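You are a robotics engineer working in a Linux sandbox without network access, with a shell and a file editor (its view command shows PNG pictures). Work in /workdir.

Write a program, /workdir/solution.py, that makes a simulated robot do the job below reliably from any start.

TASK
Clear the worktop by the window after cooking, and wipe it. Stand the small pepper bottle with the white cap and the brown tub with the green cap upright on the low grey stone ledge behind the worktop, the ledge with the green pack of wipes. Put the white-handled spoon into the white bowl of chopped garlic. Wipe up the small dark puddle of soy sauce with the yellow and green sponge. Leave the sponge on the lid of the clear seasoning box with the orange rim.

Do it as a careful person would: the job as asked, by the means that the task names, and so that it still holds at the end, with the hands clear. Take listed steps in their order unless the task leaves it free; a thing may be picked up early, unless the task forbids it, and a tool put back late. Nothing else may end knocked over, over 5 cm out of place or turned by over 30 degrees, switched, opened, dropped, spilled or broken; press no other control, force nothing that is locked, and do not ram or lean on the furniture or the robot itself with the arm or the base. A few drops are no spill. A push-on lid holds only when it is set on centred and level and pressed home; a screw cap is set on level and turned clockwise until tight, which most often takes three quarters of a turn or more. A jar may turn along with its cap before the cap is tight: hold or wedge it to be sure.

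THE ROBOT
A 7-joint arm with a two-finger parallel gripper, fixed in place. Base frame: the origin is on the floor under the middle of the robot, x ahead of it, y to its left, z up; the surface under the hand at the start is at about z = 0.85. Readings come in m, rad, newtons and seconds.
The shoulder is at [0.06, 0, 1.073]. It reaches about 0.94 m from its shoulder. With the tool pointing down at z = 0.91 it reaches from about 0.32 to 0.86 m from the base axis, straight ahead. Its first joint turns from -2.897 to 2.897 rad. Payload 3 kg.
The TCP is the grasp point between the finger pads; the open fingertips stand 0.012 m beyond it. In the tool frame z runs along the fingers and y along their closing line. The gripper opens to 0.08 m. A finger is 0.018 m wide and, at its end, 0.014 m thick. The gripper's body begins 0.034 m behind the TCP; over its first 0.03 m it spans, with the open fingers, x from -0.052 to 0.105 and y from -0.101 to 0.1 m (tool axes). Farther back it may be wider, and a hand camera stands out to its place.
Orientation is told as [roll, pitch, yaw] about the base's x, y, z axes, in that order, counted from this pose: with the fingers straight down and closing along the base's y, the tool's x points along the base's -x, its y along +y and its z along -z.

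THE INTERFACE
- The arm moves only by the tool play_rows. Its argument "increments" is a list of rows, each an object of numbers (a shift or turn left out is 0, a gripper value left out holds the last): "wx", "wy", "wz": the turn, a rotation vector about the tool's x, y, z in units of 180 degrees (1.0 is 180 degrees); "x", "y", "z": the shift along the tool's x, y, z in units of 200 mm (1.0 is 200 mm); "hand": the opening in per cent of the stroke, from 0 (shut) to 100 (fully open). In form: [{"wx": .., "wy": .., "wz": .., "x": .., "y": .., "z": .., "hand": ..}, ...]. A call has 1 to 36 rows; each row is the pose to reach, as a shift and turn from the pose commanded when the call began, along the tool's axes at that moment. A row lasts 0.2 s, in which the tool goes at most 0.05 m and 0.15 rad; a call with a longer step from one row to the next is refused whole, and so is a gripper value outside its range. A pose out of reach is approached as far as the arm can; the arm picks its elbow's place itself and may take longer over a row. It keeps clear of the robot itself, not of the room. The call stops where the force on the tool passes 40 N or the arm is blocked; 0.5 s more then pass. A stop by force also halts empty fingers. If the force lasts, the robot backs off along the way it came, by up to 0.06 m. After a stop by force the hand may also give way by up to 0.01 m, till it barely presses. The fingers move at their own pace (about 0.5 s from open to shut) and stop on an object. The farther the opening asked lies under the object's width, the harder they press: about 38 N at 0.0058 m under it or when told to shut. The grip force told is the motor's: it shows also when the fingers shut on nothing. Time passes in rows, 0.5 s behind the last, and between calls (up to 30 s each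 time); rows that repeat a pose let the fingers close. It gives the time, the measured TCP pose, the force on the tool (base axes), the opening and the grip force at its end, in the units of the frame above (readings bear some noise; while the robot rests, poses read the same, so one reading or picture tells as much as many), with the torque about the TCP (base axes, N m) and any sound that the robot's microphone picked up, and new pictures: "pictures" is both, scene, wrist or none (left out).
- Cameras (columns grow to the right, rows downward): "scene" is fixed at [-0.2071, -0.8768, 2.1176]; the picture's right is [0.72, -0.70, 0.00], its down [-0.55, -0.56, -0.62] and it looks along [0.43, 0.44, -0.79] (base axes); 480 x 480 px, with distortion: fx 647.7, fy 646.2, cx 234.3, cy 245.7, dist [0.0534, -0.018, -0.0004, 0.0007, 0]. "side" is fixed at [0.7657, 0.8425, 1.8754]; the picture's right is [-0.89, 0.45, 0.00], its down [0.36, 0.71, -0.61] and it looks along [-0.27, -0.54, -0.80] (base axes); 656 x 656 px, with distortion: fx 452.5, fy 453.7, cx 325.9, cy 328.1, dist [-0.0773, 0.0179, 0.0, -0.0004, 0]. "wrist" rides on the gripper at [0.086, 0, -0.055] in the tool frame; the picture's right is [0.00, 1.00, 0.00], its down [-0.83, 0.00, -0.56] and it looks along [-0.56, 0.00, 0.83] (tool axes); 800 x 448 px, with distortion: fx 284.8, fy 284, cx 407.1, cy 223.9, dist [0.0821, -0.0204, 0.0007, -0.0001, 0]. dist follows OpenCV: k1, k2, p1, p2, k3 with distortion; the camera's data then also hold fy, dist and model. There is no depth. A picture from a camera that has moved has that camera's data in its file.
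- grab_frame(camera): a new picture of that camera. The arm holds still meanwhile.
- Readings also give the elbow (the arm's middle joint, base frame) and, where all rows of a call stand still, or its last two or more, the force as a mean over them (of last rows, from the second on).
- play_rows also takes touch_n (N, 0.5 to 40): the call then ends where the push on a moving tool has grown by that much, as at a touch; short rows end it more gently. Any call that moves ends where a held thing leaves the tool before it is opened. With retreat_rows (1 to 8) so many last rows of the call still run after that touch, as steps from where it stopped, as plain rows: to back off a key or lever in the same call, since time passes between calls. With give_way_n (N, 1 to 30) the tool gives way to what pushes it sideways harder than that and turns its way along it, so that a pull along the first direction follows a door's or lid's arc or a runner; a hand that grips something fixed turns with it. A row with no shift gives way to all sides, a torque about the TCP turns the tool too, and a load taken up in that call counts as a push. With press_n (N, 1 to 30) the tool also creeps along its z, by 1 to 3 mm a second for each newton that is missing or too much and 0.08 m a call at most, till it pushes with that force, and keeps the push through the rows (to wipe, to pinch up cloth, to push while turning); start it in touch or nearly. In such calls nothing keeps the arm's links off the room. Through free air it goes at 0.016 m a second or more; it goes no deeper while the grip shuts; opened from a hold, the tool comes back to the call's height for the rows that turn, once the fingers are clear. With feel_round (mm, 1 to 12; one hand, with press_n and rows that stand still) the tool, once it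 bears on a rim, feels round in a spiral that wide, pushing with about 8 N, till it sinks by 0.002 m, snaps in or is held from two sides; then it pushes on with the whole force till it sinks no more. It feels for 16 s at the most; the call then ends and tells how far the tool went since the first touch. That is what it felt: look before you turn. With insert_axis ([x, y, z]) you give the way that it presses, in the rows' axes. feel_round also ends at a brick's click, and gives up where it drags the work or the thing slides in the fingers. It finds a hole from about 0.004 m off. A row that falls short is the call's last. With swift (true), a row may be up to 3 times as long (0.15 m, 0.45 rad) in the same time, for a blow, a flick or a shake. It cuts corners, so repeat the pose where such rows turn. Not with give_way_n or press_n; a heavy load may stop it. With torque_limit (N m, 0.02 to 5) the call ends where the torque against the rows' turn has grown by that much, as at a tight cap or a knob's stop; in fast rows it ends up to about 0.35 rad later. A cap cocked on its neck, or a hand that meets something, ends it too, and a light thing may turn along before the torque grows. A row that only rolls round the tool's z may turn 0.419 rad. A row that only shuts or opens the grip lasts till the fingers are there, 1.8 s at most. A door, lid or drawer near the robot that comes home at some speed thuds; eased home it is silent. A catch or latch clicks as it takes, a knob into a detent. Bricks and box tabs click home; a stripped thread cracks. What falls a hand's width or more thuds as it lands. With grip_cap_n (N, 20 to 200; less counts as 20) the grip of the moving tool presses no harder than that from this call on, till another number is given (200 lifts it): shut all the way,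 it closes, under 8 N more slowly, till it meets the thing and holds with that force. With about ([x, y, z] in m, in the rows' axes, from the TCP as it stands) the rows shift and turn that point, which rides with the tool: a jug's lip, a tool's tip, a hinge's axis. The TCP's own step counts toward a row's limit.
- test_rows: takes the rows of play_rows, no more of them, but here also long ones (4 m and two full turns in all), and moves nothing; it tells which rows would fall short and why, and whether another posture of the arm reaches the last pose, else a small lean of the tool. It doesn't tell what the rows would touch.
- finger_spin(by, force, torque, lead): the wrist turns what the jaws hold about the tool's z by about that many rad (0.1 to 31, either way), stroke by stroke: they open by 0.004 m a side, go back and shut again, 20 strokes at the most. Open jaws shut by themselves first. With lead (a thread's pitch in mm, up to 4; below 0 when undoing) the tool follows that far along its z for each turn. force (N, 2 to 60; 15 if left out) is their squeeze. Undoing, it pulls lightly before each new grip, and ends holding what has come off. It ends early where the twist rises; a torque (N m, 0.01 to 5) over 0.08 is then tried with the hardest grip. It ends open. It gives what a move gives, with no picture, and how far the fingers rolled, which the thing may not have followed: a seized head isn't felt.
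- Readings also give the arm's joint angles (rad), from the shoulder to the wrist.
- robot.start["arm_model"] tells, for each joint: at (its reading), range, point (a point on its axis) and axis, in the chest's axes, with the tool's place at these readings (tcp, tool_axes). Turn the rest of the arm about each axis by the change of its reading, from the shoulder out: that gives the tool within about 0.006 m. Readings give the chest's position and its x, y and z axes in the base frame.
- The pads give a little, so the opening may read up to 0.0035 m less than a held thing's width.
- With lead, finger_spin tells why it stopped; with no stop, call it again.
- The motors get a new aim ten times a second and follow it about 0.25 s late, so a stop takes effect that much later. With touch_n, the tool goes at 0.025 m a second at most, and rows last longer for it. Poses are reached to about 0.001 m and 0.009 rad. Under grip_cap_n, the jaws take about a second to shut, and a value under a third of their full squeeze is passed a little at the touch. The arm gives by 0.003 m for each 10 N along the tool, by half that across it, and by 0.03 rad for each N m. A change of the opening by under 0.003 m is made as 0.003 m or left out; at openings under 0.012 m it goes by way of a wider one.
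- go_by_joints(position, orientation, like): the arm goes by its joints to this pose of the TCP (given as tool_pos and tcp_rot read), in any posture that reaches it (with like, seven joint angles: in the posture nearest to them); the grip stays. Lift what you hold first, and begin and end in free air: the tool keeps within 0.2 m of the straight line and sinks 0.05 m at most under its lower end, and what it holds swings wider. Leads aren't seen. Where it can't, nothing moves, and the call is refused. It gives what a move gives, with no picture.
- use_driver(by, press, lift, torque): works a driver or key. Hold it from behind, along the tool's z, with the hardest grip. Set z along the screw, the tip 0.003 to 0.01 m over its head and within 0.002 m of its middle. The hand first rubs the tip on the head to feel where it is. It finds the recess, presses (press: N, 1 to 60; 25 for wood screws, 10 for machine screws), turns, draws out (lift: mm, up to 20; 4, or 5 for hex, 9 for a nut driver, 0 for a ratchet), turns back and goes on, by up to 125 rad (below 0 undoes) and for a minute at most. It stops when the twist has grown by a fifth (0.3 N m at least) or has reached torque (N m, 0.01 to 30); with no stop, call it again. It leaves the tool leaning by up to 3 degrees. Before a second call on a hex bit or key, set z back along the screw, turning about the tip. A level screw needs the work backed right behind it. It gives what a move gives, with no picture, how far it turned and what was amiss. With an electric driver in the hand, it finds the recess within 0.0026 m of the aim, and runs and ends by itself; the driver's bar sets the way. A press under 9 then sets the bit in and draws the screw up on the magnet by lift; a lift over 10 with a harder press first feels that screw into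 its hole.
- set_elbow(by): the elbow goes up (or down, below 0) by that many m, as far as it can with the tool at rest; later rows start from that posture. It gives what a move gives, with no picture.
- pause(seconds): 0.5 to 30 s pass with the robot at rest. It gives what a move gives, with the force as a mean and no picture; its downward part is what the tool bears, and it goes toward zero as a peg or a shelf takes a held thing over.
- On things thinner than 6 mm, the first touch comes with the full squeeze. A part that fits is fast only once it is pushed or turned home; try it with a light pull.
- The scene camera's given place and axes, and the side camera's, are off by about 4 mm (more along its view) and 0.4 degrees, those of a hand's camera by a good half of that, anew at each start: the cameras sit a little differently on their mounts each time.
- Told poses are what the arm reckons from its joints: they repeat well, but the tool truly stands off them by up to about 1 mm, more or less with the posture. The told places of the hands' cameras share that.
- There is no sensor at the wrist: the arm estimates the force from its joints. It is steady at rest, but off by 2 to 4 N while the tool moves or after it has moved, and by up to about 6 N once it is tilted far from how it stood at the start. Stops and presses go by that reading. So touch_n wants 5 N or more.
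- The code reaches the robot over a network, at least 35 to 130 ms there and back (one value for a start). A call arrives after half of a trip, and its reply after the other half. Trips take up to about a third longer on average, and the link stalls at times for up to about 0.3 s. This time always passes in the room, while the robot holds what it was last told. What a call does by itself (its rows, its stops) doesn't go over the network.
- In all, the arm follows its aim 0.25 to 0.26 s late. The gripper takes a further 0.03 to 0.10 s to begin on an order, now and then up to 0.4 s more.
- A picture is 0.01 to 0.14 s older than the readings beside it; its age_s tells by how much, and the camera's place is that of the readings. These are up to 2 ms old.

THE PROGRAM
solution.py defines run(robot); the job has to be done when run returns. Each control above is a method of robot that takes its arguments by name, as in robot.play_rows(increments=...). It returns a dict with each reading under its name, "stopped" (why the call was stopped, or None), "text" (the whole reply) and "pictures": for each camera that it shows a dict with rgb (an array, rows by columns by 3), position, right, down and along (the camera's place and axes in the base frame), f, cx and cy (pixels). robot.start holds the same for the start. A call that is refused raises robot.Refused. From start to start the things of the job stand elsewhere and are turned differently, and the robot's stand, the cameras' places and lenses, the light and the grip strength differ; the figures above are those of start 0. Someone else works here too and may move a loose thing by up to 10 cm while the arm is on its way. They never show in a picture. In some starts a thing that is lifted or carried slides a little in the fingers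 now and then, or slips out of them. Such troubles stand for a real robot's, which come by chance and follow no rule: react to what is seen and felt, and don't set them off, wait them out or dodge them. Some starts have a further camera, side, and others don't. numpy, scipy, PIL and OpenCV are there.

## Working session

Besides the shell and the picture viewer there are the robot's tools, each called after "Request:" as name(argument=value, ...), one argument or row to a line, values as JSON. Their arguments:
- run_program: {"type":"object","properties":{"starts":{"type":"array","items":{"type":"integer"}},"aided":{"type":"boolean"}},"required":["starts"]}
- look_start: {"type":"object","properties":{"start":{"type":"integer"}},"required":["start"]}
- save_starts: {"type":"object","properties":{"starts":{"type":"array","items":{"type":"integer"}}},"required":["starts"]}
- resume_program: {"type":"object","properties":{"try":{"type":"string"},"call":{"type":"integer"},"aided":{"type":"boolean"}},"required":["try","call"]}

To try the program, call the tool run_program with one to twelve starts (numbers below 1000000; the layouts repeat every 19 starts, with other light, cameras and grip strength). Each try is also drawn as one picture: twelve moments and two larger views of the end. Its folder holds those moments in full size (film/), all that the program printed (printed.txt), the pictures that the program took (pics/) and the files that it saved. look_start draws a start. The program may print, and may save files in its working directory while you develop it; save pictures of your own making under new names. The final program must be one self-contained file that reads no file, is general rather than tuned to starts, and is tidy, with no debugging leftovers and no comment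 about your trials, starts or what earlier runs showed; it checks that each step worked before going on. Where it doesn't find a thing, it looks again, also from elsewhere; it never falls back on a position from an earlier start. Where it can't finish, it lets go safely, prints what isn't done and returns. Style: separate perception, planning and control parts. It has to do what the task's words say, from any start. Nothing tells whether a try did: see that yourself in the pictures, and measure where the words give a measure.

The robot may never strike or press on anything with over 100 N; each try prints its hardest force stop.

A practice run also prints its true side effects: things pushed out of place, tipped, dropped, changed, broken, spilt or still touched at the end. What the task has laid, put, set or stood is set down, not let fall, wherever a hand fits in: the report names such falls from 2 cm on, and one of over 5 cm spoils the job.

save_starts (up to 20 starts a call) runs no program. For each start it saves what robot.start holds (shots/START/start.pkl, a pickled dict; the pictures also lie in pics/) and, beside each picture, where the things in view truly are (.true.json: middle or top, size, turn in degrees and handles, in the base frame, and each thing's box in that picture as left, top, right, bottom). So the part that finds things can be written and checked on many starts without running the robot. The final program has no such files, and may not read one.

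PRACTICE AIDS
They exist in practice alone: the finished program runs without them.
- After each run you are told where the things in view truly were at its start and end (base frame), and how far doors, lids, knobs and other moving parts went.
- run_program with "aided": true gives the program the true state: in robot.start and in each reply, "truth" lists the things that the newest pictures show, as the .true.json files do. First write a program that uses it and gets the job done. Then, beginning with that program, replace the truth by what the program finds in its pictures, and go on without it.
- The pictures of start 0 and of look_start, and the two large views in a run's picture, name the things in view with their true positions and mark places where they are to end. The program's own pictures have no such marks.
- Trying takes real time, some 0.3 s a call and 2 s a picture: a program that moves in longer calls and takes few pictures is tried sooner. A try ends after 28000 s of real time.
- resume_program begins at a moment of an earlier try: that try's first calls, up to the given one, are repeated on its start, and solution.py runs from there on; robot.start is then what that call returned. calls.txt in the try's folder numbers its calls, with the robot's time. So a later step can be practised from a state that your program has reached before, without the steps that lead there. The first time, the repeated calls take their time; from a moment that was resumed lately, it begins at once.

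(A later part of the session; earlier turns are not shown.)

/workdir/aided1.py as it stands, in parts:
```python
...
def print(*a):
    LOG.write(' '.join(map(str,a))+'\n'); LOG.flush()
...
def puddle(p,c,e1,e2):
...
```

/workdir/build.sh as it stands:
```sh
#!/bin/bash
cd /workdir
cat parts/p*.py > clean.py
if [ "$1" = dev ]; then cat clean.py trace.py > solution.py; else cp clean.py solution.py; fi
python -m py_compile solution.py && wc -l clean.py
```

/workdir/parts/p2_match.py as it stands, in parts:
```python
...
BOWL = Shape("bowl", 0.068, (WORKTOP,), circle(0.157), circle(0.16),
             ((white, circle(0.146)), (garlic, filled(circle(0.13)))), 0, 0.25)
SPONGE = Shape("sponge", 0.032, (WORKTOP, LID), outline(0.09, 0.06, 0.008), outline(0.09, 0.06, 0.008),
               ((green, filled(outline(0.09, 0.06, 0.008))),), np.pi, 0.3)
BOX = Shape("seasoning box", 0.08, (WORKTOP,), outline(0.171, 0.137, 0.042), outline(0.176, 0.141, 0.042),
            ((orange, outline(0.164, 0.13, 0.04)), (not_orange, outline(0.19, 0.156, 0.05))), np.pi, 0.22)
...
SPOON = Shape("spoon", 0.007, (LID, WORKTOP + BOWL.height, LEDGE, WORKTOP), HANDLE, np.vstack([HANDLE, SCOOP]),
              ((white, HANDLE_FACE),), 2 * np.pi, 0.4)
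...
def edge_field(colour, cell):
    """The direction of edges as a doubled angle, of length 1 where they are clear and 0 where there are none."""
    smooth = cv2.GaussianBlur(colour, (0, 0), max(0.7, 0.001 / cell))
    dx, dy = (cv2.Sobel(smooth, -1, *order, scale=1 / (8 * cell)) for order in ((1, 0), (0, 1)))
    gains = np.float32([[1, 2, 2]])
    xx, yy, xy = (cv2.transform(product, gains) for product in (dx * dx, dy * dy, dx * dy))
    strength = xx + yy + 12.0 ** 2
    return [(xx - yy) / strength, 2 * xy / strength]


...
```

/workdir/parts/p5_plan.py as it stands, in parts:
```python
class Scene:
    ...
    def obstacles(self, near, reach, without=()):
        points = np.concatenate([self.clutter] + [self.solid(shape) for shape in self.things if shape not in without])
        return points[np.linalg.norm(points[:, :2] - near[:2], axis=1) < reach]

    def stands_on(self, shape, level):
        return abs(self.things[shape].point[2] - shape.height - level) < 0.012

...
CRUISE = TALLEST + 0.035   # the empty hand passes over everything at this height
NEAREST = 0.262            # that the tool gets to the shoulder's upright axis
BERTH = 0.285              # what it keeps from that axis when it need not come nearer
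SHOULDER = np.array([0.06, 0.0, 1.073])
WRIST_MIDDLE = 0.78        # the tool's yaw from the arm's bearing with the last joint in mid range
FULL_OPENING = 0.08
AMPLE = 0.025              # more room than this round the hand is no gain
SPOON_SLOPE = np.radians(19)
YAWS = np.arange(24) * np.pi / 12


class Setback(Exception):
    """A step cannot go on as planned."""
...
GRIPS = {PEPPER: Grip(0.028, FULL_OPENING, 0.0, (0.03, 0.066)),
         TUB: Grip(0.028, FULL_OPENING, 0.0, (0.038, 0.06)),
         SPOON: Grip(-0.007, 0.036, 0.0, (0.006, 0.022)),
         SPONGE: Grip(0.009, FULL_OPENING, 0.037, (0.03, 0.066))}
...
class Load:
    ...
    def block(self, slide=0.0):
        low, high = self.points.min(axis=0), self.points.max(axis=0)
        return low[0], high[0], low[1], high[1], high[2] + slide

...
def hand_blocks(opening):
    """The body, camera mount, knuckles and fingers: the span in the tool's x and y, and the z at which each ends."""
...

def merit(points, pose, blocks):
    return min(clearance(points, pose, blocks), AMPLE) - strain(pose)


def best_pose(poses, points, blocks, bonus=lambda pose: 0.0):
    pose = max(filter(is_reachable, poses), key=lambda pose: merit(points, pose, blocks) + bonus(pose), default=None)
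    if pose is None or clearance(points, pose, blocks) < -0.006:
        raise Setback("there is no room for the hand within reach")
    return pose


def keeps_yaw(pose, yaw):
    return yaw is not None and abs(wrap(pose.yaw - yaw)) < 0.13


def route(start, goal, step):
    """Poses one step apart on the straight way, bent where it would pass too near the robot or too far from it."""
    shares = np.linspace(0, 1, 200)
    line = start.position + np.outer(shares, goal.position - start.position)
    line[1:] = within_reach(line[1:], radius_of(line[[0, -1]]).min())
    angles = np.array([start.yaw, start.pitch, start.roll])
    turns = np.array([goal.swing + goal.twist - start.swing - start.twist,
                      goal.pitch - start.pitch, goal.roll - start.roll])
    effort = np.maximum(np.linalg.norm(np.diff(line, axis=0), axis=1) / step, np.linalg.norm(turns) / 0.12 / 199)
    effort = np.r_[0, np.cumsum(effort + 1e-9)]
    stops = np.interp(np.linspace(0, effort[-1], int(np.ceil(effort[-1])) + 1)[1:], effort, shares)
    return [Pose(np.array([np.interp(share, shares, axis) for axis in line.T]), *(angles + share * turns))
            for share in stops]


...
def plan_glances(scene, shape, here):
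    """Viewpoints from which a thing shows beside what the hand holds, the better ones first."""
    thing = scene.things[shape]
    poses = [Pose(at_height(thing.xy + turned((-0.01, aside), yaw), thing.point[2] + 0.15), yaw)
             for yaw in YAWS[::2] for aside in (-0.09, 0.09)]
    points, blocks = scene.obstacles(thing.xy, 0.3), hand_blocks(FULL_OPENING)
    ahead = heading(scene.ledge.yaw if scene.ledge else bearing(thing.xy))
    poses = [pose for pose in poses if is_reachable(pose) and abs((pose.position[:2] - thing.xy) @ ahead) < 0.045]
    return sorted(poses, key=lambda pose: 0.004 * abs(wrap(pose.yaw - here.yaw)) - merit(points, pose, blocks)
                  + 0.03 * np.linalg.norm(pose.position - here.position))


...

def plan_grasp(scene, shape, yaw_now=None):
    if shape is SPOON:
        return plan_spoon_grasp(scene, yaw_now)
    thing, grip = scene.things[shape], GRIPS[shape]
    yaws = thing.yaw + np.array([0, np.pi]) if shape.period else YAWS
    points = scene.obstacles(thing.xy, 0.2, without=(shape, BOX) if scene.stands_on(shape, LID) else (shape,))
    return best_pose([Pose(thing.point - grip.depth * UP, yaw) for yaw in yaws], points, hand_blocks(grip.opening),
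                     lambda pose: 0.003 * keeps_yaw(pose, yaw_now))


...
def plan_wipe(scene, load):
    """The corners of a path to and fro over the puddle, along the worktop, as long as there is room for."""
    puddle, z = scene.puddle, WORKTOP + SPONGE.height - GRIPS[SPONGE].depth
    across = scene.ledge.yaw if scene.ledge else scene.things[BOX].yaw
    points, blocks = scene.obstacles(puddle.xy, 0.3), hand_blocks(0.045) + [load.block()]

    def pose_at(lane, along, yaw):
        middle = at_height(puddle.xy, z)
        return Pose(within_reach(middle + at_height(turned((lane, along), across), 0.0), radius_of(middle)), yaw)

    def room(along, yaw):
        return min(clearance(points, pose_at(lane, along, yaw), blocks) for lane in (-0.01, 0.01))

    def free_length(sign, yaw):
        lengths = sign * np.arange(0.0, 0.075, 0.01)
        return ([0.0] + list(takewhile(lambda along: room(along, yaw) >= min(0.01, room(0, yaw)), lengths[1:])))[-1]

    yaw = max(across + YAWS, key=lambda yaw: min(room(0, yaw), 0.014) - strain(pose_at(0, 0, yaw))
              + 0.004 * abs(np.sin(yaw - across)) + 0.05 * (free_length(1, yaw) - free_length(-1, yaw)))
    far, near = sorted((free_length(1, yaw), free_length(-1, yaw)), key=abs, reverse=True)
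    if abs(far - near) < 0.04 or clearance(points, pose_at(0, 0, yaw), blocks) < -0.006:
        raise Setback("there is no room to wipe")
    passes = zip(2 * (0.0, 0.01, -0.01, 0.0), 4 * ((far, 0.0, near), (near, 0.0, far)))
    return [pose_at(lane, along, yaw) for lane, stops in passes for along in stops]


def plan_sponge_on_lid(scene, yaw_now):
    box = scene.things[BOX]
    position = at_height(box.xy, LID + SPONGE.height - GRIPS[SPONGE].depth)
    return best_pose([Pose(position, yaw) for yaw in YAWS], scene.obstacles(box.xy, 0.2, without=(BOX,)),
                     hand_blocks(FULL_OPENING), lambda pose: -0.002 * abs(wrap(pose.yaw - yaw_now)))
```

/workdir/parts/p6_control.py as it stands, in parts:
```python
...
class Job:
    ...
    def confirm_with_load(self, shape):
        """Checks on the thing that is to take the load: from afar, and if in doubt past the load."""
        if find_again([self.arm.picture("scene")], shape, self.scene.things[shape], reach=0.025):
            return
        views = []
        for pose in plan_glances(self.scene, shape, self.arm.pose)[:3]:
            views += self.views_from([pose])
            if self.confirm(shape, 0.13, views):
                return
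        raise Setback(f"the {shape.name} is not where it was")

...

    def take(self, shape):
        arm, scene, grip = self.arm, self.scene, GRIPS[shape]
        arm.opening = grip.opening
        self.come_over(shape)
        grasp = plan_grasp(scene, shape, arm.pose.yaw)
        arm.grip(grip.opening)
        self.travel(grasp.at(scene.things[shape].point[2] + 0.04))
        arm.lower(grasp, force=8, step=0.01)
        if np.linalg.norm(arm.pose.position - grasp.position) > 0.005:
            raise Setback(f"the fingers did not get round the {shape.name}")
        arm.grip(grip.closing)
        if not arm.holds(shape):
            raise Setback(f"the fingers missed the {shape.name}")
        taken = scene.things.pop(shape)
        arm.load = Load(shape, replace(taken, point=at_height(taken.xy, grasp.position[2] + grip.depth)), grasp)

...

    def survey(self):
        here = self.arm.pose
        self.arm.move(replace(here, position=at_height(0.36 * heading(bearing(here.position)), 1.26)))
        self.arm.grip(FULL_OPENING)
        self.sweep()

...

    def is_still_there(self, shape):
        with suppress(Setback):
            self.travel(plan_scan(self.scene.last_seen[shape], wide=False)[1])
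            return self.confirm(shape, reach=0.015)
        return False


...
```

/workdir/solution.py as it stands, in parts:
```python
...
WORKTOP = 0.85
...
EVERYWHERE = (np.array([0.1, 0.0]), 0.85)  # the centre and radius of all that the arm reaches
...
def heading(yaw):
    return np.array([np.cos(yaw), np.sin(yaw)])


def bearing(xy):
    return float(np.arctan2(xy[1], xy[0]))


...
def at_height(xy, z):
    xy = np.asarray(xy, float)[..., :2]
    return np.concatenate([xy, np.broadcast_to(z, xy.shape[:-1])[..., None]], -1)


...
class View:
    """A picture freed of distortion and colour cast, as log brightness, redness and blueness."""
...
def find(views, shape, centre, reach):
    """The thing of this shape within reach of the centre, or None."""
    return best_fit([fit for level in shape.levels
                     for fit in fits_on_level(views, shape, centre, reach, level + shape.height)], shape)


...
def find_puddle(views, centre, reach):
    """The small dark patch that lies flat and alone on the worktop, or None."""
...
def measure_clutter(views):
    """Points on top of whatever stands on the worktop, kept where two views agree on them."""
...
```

```bash
cd /workdir && python - <<'E'
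p='parts/p5_plan.py'; s=open(p).read()
s=s.replace('''    def stands_on(self, shape, level):''','''    def backwards(self, xy):
        """The way from the front of the worktop to its back."""
        return self.ledge.yaw if self.ledge else bearing(xy)

    def stands_on(self, shape, level):''')
s=s.replace("ahead = heading(scene.ledge.yaw if scene.ledge else bearing(thing.xy))","ahead = heading(scene.backwards(thing.xy))")
s=s.replace("across = scene.ledge.yaw if scene.ledge else scene.things[BOX].yaw","across = scene.backwards(puddle.xy)")
s=s.replace('''    puddle, z = scene.puddle, WORKTOP + SPONGE.height - GRIPS[SPONGE].depth
    across = scene.backwards(puddle.xy)
    points, blocks = scene.obstacles(puddle.xy, 0.3), hand_blocks(0.045) + [load.block()]

    def pose_at(lane, along, yaw):
        middle = at_height(puddle.xy, z)
''','''    middle = at_height(scene.puddle.xy, WORKTOP + SPONGE.height - GRIPS[SPONGE].depth)
    across = scene.backwards(middle)
    points, blocks = scene.obstacles(middle, 0.3), hand_blocks(0.045) + [load.block()]

    def pose_at(lane, along, yaw):
''')
s=s.replace('''NEAREST = 0.262            # that the tool gets to the shoulder's upright axis
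BERTH = 0.285              # what it keeps from that axis when it need not come nearer
''','''NEAREST = 0.262            # the tool gets no nearer to the shoulder's upright axis
BERTH = 0.285              # and it keeps this far from it where it can
''')
s=s.replace('''FULL_OPENING = 0.08
AMPLE = 0.025              # more room than this round the hand is no gain
SPOON_SLOPE = np.radians(19)
YAWS''','''AMPLE = 0.025              # more room than this round the hand is no gain
FULL_OPENING = 0.08
SPOON_SLOPE = np.radians(19)  # as it lies in the bowl with its handle on the rim
YAWS''')
s=s.replace('''def route(start, goal, step):
    """Poses one step apart on the straight way, bent where it would pass too near the robot or too far from it."""''','''def route(start, goal, step):
    """Poses one step apart on the straight way, bent where it would pass too near the robot or out of reach."""''')
s=s.replace('''def merit(points, pose, blocks):''','''def merit(points, pose, blocks):''')
s=s.replace('''def best_pose(poses, points, blocks, bonus=lambda pose: 0.0):
''','''def best_pose(poses, points, blocks, bonus=lambda pose: 0.0):
    """The pose within reach that leaves the most room between the blocks and the points."""
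''')
s=s.replace('''def keeps_yaw(pose, yaw):
''','''def keeps_yaw(pose, yaw):
''')
s=s.replace('''def plan_grasp(scene, shape, yaw_now=None):
''','''def plan_grasp(scene, shape, yaw_now=None):
    """A grasp from above, turned to where the hand has room."""
''')
s=s.replace('''def plan_sponge_on_lid(scene, yaw_now):
''','''def plan_sponge_on_lid(scene, yaw_now):
    """The sponge goes onto the middle of the lid, turned no more than it has to be."""
''')
open(p,'w').write(s)
p='parts/p6_control.py'; s=open(p).read()
s=s.replace('''        """Checks on the thing that is to take the load: from afar, and if in doubt past the load."""
''','''        """Checks on the thing that is to take the load: by the fixed camera, and if in doubt from close by."""
        if shape not in self.scene.things:
            raise Setback(f"the {shape.name} has not been seen yet")
''')
s=s.replace('''    def take(self, shape):
''','''    def take(self, shape):
        """Grips a thing, and makes sure by the opening and the force that it is held."""
''')
s=s.replace('''    def is_still_there(self, shape):
''','''    def is_still_there(self, shape):
        """Tells by a new look whether a thing has stayed where it was left."""
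''')
s=s.replace('''    def survey(self):
''','''    def survey(self):
        """Lifts the hand clear of everything and takes stock of the kitchen."""
''')
open(p,'w').write(s)
p='parts/p2_match.py'; s=open(p).read()
open(p,'w').write(s)
E
grep -n "for product in" parts/*.py; sed -i 's/xx, yy, xy = (cv2.transform(product, gains) for product in (dx \* dx, dy \* dy, dx \* dy))/xx, yy, xy = (cv2.transform(term, gains) for term in (dx * dx, dy * dy, dx * dy))/' parts/p2_match.py
./build.sh; awk 'length>120{print FILENAME": "FNR}' solution.py; python -m pyflakes solution.py 2>&1 | head; python - <<'E'
import ast,re
src=open('/workdir/solution.py').read(); t=ast.parse(src)
names=[n.name for n in ast.walk(t) if isinstance(n,(ast.FunctionDef,ast.ClassDef))]+[x.id for n in t.body if isinstance(n,ast.Assign) for x in n.targets if isinstance(x,ast.Name)]
print('unused:',[n for n in set(names) if len(re.findall(r'\b'+n+r'\b',src))<2])
print(re.findall(r'(?i).*\b(?:trial|debug|todo|seed|open\(|truth).*',src))
E
sed -n '/=== planning/,/^class Setback/p' solution.py; python t13.py 2>&1 | grep -c SETBACK
python - <<'E'
import numpy as np
exec(open('/workdir/solution.py').read())
blank=lambda x:View(dict(rgb=np.full((448,800,3),90,np.uint8),position=[0.3+x,0,1.2],right=[0,1,0],down=[1,0,0],along=[0,0,-1],f=284,cx=400,cy=224))
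vs=[blank(x) for x in (0,0.05,0.1)]
print(measure_clutter(vs).shape, find(vs,SPOON,np.array([0.3,0]),0.17), find(vs,BOWL,np.array([0.3,0]),0.17), find_puddle(vs,*EVERYWHERE))
E
```

```text
parts/p2_match.py:110:    xx, yy, xy = (cv2.transform(product, gains) for product in (dx * dx, dy * dy, dx * dy))
1268 clean.py
python3.13: No module named pyflakes
unused: ['run']
[]
# ========================================================================================== planning

CRUISE = TALLEST + 0.035   # the empty hand passes over everything at this height
NEAREST = 0.262            # the tool gets no nearer to the shoulder's upright axis
BERTH = 0.285              # and it keeps this far from it where it can
SHOULDER = np.array([0.06, 0.0, 1.073])
WRIST_MIDDLE = 0.78        # the tool's yaw from the arm's bearing with the last joint in mid range
AMPLE = 0.025              # more room than this round the hand is no gain
FULL_OPENING = 0.08
SPOON_SLOPE = np.radians(19)  # as it lies in the bowl with its handle on the rim
YAWS = np.arange(24) * np.pi / 12


class Setback(Exception):
0
(0, 3) None None None
```

```bash
cd /workdir && wc -l solution.py && cp solution.py /tmp/sol_before.py && ./build.sh && cmp solution.py /tmp/sol_before.py && echo same && sed -n 1,330p solution.py
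```

```text
1268 solution.py
1268 clean.py
same
"""Clear the worktop by the window and wipe it.

The file has three parts. Perception finds things in pictures by their shape, size and colour and
measures the clutter round them by stereo. Planning chooses grasps, places and strokes that keep the
hand clear. Control moves the arm, and checks every step by grip, force and a new picture.
Lengths are in metres and angles in radians, in the robot's base frame.
"""
from contextlib import suppress
from dataclasses import dataclass, replace
from itertools import product, takewhile

import cv2
import numpy as np
from scipy import ndimage
from scipy.sparse.csgraph import connected_components
from scipy.spatial import cKDTree
from scipy.spatial.transform import Rotation

WORKTOP = 0.85
LEDGE = WORKTOP + 0.035
LID = WORKTOP + 0.082
TALLEST = WORKTOP + 0.28                   # the tops of the tall bottles
STEREO_NOISE = 0.008                       # by which the highest stereo points overshoot a top
STEREO_FRINGE = 0.028                      # stereo points this near to a known thing belong to it
CLEAN = 0.055                              # a patch darker than the stone by a greater share is a stain
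EVERYWHERE = (np.array([0.1, 0.0]), 0.85)  # the centre and radius of all that the arm reaches
UP = np.array([0.0, 0.0, 1.0])


def heading(yaw):
    return np.array([np.cos(yaw), np.sin(yaw)])


def bearing(xy):
    return float(np.arctan2(xy[1], xy[0]))


def wrap(angle, period=2 * np.pi):
    return (angle + period / 2) % period - period / 2


def turned(points, yaw):
    c, s = np.cos(yaw), np.sin(yaw)
    return np.asarray(points) @ np.array([[c, s], [-s, c]])


def at_height(xy, z):
    xy = np.asarray(xy, float)[..., :2]
    return np.concatenate([xy, np.broadcast_to(z, xy.shape[:-1])[..., None]], -1)


def ramp(value, zero, one):
    """Goes from 0 to 1 as the value goes from zero to one."""
    return np.clip((value - zero) / (one - zero), 0.0, 1.0)


def tool_axes(yaw, pitch=0.0, roll=0.0):
    return Rotation.from_euler("xyz", [roll, pitch, yaw]).as_matrix() @ np.diag([-1.0, 1.0, -1.0])


# ======================================================================================== perception

class View:
    """A picture freed of distortion and colour cast, as log brightness, redness and blueness."""

    def __init__(self, picture):
        self.position = np.array(picture["position"], float)
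        self.axes = np.array([picture["right"], picture["down"], picture["along"]], float)
        self.lens = np.array([[picture["f"], 0, picture["cx"]],
                              [0, picture.get("fy", picture["f"]), picture["cy"]], [0, 0, 1.0]])
        rgb = np.asarray(picture["rgb"], np.float32)
        self.size = rgb.shape[1::-1]
        distortion = np.array(picture.get("dist", np.zeros(5)), float)
        maps = cv2.initUndistortRectifyMap(self.lens, distortion, None, self.lens, self.size, cv2.CV_32FC1)
        self.seen = cv2.remap(np.ones(rgb.shape[:2], np.uint8), *maps, cv2.INTER_NEAREST)
        r, g, b = cv2.split(np.log(np.maximum(cv2.remap(rgb, *maps, cv2.INTER_CUBIC,
                                                        borderMode=cv2.BORDER_REPLICATE), 0) + 12))
        colour = cv2.merge([(r + g + b) / 3, r - g, b - g])
        sample = colour[::4, ::4][self.seen[::4, ::4] > 0]
        self.colour = colour - np.median(sample[sample[:, 0] >= np.median(sample[:, 0])], axis=0)

    def project(self, points):
        pixels = (np.asarray(points) - self.position) @ (self.lens @ self.axes).T
        return pixels[..., :2] / np.maximum(pixels[..., 2:], 1e-3)

    def in_line(self, point, z):
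        """The point at height z that shows at the same pixel as this one."""
        ray = point - self.position
        return self.position + ray * (z - self.position[2]) / ray[2]

    def hide(self, points):
        """Takes what lies behind the hull of these points out of the picture."""
        ahead = points[(points - self.position) @ self.axes[2] > 0.03]
        hull = cv2.convexHull(self.project(ahead).astype(np.int32))
        cv2.fillConvexPoly(self.seen, hull, 0)

    def sample(self, points):
        """The colour at points given as rows by columns by 3, and whether each is in sight."""
        pixels = self.project(points).astype(np.float32)
        return (cv2.remap(self.colour, pixels, None, cv2.INTER_LINEAR, borderMode=cv2.BORDER_REPLICATE),
                cv2.remap(self.seen, pixels, None, cv2.INTER_NEAREST))

    def warp(self, grid, z):
        """The level plane at height z seen from above, and the weight of each of its cells."""
        plane = np.column_stack([[grid.cell, 0, 0], [0, grid.cell, 0], at_height(grid.corner, z) - self.position])
        homography = self.lens @ self.axes @ plane
        colour = cv2.warpPerspective(self.colour, homography, grid.size, borderMode=cv2.BORDER_REPLICATE,
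                                     flags=cv2.INTER_LINEAR | cv2.WARP_INVERSE_MAP)
        seen = cv2.warpPerspective(self.seen, homography, grid.size, flags=cv2.INTER_NEAREST | cv2.WARP_INVERSE_MAP)
        columns, rows = np.ogrid[:grid.size[0], :grid.size[1]]
        depth = (homography[2, 0] * columns + homography[2, 1] * rows + homography[2, 2]).T
        offset = (plane[0, 2] + grid.cell * columns) ** 2 + (plane[1, 2] + grid.cell * rows) ** 2
        steepness = plane[2, 2] ** 2 / (plane[2, 2] ** 2 + offset.T)
        weight = cv2.erode(seen, np.ones((5, 5), np.uint8)) * (depth > 0.02) * ramp(steepness, 0.15, 0.7)
        return colour, weight.astype(np.float32)


class Grid:
    """A square of cells on a level plane; columns go along x and rows along y."""

    def __init__(self, centre, reach, cell):
        half = int(reach / cell)
        self.cell = cell
        self.size = (2 * half + 1, 2 * half + 1)
        self.corner = np.asarray(centre, float)[:2] - half * cell

    def place(self, row, column):
        return self.corner + self.cell * np.stack([column, row], -1)

    def index(self, xy):
        return np.moveaxis((np.asarray(xy) - self.corner)[..., ::-1] / self.cell, -1, 0)


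def white(light, red, blue):
    return ramp(light, -0.15, 0.2) * ramp(np.hypot(red, blue), 0.22, 0.12)


def cream(light, red, blue):
    return white(light, red, blue) * ramp(blue - red, 0.14, 0.06)


def olive(light, red, blue):
    return ramp(red, 0.0, -0.05) * ramp(red, -0.3, -0.2) * ramp(blue - red, 0.02, -0.05)


def green(light, red, blue):
    return ramp(red, -0.1, -0.22) * ramp(blue, -0.05, -0.15)


def teal(light, red, blue):
    return ramp(red, -0.04, -0.12) * ramp(blue, -0.16, -0.1)


def orange(light, red, blue):
    return ramp(red, 0.06, 0.22) * ramp(red, 0.8, 0.6) * ramp(blue, -0.28, -0.18)


def not_orange(light, red, blue):
    return 1 - orange(light, red, blue)


def garlic(light, red, blue):
    return 0.5 + 1.5 * ramp(blue, -0.1, -0.2) * ramp(light, -0.4, -0.1)


def outline(length, width, corner, count=160):
    """Points evenly spread round a rectangle with rounded corners."""
    angles = (np.arange(64) + 0.5) * np.pi / 32
    rays = np.stack([np.cos(angles), np.sin(angles)], -1)
    points = np.sign(rays) * [length / 2 - corner, width / 2 - corner] + corner * rays
    points = np.vstack([points, points[:1]])
    way = np.r_[0, np.cumsum(np.linalg.norm(np.diff(points, axis=0), axis=1))]
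    steps = np.linspace(0, way[-1], count, endpoint=False)
    return np.stack([np.interp(steps, way, axis) for axis in points.T], -1)


def circle(diameter, count=160):
    return outline(diameter, diameter, diameter / 2, count)


def filled(border):
    return np.concatenate([border * np.sqrt(share) for share in np.linspace(0.05, 0.8, 8)])


@dataclass(frozen=True, eq=False)
class Shape:
    """How the top of a thing looks from above."""
    name: str
    height: float       # of the top over what the thing stands on
    levels: tuple       # what it may stand on
    border: np.ndarray  # where the top's edge runs
    body: np.ndarray    # the outline of the whole thing
    colours: tuple      # pairs of a colour test and the points that should pass it
    period: float       # the turn after which it looks the same; 0 for round things
    least_score: float


PEPPER = Shape("pepper bottle", 0.109, (WORKTOP, LEDGE), circle(0.039), circle(0.06),
               ((cream, filled(circle(0.039))),), 0, 0.38)
TUB = Shape("tub", 0.093, (WORKTOP, LEDGE), circle(0.047), circle(0.056),
            ((olive, filled(circle(0.047))),), 0, 0.3)
BOWL = Shape("bowl", 0.068, (WORKTOP,), circle(0.157), circle(0.16),
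             ((white, circle(0.146)), (garlic, filled(circle(0.13)))), 0, 0.25)
SPONGE = Shape("sponge", 0.032, (WORKTOP, LID), outline(0.09, 0.06, 0.008), outline(0.09, 0.06, 0.008),
               ((green, filled(outline(0.09, 0.06, 0.008))),), np.pi, 0.3)
BOX = Shape("seasoning box", 0.08, (WORKTOP,), outline(0.171, 0.137, 0.042), outline(0.176, 0.141, 0.042),
            ((orange, outline(0.164, 0.13, 0.04)), (not_orange, outline(0.19, 0.156, 0.05))), np.pi, 0.22)
WIPES = Shape("pack of wipes", 0.055, (LEDGE,), outline(0.21, 0.105, 0.01), outline(0.22, 0.11, 0.01),
              ((teal, outline(0.19, 0.085, 0.01)),), np.pi, 0.25)

# The spoon is described from its grasp point on the handle, with x towards its tip.
SPOON_TIP = 0.15
HANDLE = outline(0.091, 0.017, 0.006, 60) + [-0.0145, 0]
HANDLE[:, 1] *= np.interp(HANDLE[:, 0], [-0.025, 0.031], [1, 0.65])
HANDLE_FACE = np.array([(x, y) for x in np.r_[-0.055:-0.03:0.004, 0.01:0.028:0.004] for y in (-0.003, 0, 0.003)])
SCOOP = circle(0.038, 30) * [1.72, 1] + [0.118, 0]
SPOON = Shape("spoon", 0.007, (LID, WORKTOP + BOWL.height, LEDGE, WORKTOP), HANDLE, np.vstack([HANDLE, SCOOP]),
              ((white, HANDLE_FACE),), 2 * np.pi, 0.4)


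@dataclass(frozen=True)
class Sighting:
    point: np.ndarray   # the middle of the top, or the spoon's grasp point
    yaw: float
    score: float
    pitch: float = 0.0  # by which the spoon's tip is lower

    @property
    def xy(self):
        return self.point[:2]

    def place(self, points):
        """Where points of the shape lie."""
        return self.point + Rotation.from_euler("yz", [self.pitch, self.yaw]).apply(at_height(points, 0.0))


def edge_field(colour, cell):
    """The direction of edges as a doubled angle, of length 1 where they are clear and 0 where there are none."""
    smooth = cv2.GaussianBlur(colour, (0, 0), max(0.7, 0.001 / cell))
    dx, dy = (cv2.Sobel(smooth, -1, *order, scale=1 / (8 * cell)) for order in ((1, 0), (0, 1)))
    gains = np.float32([[1, 2, 2]])
    xx, yy, xy = (cv2.transform(term, gains) for term in (dx * dx, dy * dy, dx * dy))
    strength = xx + yy + 12.0 ** 2
    return [(xx - yy) / strength, 2 * xy / strength]


def evidence(views, grid, z, tests):
    """The edges, the doubt and the outcome of each colour test on a level plane, averaged over the views."""
    weights = np.full(grid.size[::-1], 0.1, np.float32)
    total = np.float32([0, 0] + [0.35] * (1 + len(tests)))[:, None, None] * weights
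    for view in views:
        colour, weight = view.warp(grid, z)
        x, y, width, height = cv2.boundingRect((weight > 0).astype(np.uint8))
        if min(width, height) > 2:
            part = np.s_[y:y + height, x:x + width]
            fields = edge_field(colour[part], grid.cell) + [0] + [test(*cv2.split(colour[part])) for test in tests]
            for layer, field in zip(total, fields):
                layer[part] += field * weight[part]
            weights += weight
    return total / weights


def mean_at(field, offsets, cell, factors=1.0):
    """For every cell, the mean of the field at these offsets from it."""
    cells = np.round(offsets / cell).astype(int)
    half = np.abs(cells).max()
    kernel = np.zeros((2 * half + 1, 2 * half + 1), np.float32)
    np.add.at(kernel, (cells[:, 1] + half, cells[:, 0] + half), factors / len(cells))
    return cv2.filter2D(field, -1, kernel, borderType=cv2.BORDER_CONSTANT)


def score_map(fields, shape, cell, yaw, arcs):
    """How well the shape fits at every cell; each of so many arcs of its border has to show as an edge."""
    border = turned(shape.border, yaw)
    along = np.roll(border, 1, 0) - np.roll(border, -1, 0)
    normal = 2 * np.arctan2(along[:, 0], -along[:, 1])
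    score = 1.0
    for points, angles in zip(np.array_split(border, arcs), np.array_split(normal, arcs)):
        edge = sum(mean_at(field, points, cell, factors)
                   for field, factors in zip(fields, (np.cos(angles), np.sin(angles), 1.0)))
        score = score * np.maximum(edge, 0.02) ** (1 / arcs)
    for field, (_, points) in zip(fields[3:], shape.colours):
        score *= np.clip(mean_at(field, turned(points, yaw), cell), 0, 1)
    return score


def best_matches(views, shape, z, centre, reach, cell, yaws, count=1, arcs=1):
    """The places within reach of the centre where the shape fits best, each with its best turn."""
    grid = Grid(centre, reach + np.linalg.norm(shape.border, axis=1).max() + 0.015, cell)
    fields = evidence(views, grid, z, [test for test, _ in shape.colours])
    scores = np.array([score_map(fields, shape, cell, yaw, arcs) for yaw in yaws])
    best = scores.max(axis=0)
    rows, columns = np.nonzero((best == ndimage.maximum_filter(best, 7)) & (best > 0.005))
    places = grid.place(rows, columns)
    order = [i for i in np.argsort(-best[rows, columns]) if np.linalg.norm(places[i] - centre) <= reach]
    return [Sighting(at_height(places[i], z), yaws[scores[:, rows[i], columns[i]].argmax()], best[rows[i], columns[i]])
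            for i in order[:count]]


def spoon_scores(views, poses, blur):
    """How well the spoon's outline and white handle fit the views, for rows of x, y, z, yaw and pitch."""
    rims = [at_height(HANDLE, 0.0), at_height(SCOOP, 0.005)]
    along = np.concatenate([np.roll(rim, 1, 0) - np.roll(rim, -1, 0) for rim in rims])
    along *= blur / np.linalg.norm(along, axis=1, keepdims=True)
    rim, across = np.concatenate(rims), np.cross(along, UP)
    model = np.concatenate([rim + across, rim - across, rim + along, rim - along, at_height(HANDLE_FACE, 0.003)])
    turns = Rotation.from_euler("yz", poses[:, [4, 3]]).as_matrix()
    points = poses[:, None, :3] + model @ turns.transpose(0, 2, 1)
    cuts = len(rim) * np.arange(1, 5)
    total, weight = 0.07, 0.2
    for view in views:
        colour, seen = view.sample(points)
        outer, inner, ahead, behind, face = np.split(colour, cuts, axis=1)
        over, lengthwise = (((a - b) ** 2).sum(-1) for a, b in ((outer, inner), (ahead, behind)))
        fit = np.hstack([(over - lengthwise) / (over + lengthwise + 0.1 ** 2), white(*np.moveaxis(face, -1, 0))])
        seen = np.hstack([seen[:, :len(rim)], seen[:, cuts[-1]:]])
        total, weight = total + fit * seen, weight + seen
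    handle, scoop, face = (part.mean(1) for part in np.split(total / weight, [len(HANDLE), len(rim)], axis=1))
    return (0.65 * handle + 0.35 * scoop) * (0.5 + 0.5 * face)


def fit_spoon(views, guess):
    """Improves a guess of the spoon's pose by drawing ever more poses like the best ones so far."""
    random = np.random.default_rng(0)
    mean, covariance = np.r_[guess.point, guess.yaw, guess.pitch], np.diag([0.004, 0.004, 0.005, 0.06, 0.13]) ** 2
    for blur in np.geomspace(0.003, 0.0012, 14):
        poses = random.multivariate_normal(mean, covariance, 250)
        best = poses[np.argsort(spoon_scores(views, poses, blur))[-25:]]
        covariance = 0.35 * covariance + 0.65 * (best - mean).T @ (best - mean) / len(best)
        mean = best.mean(axis=0)
```

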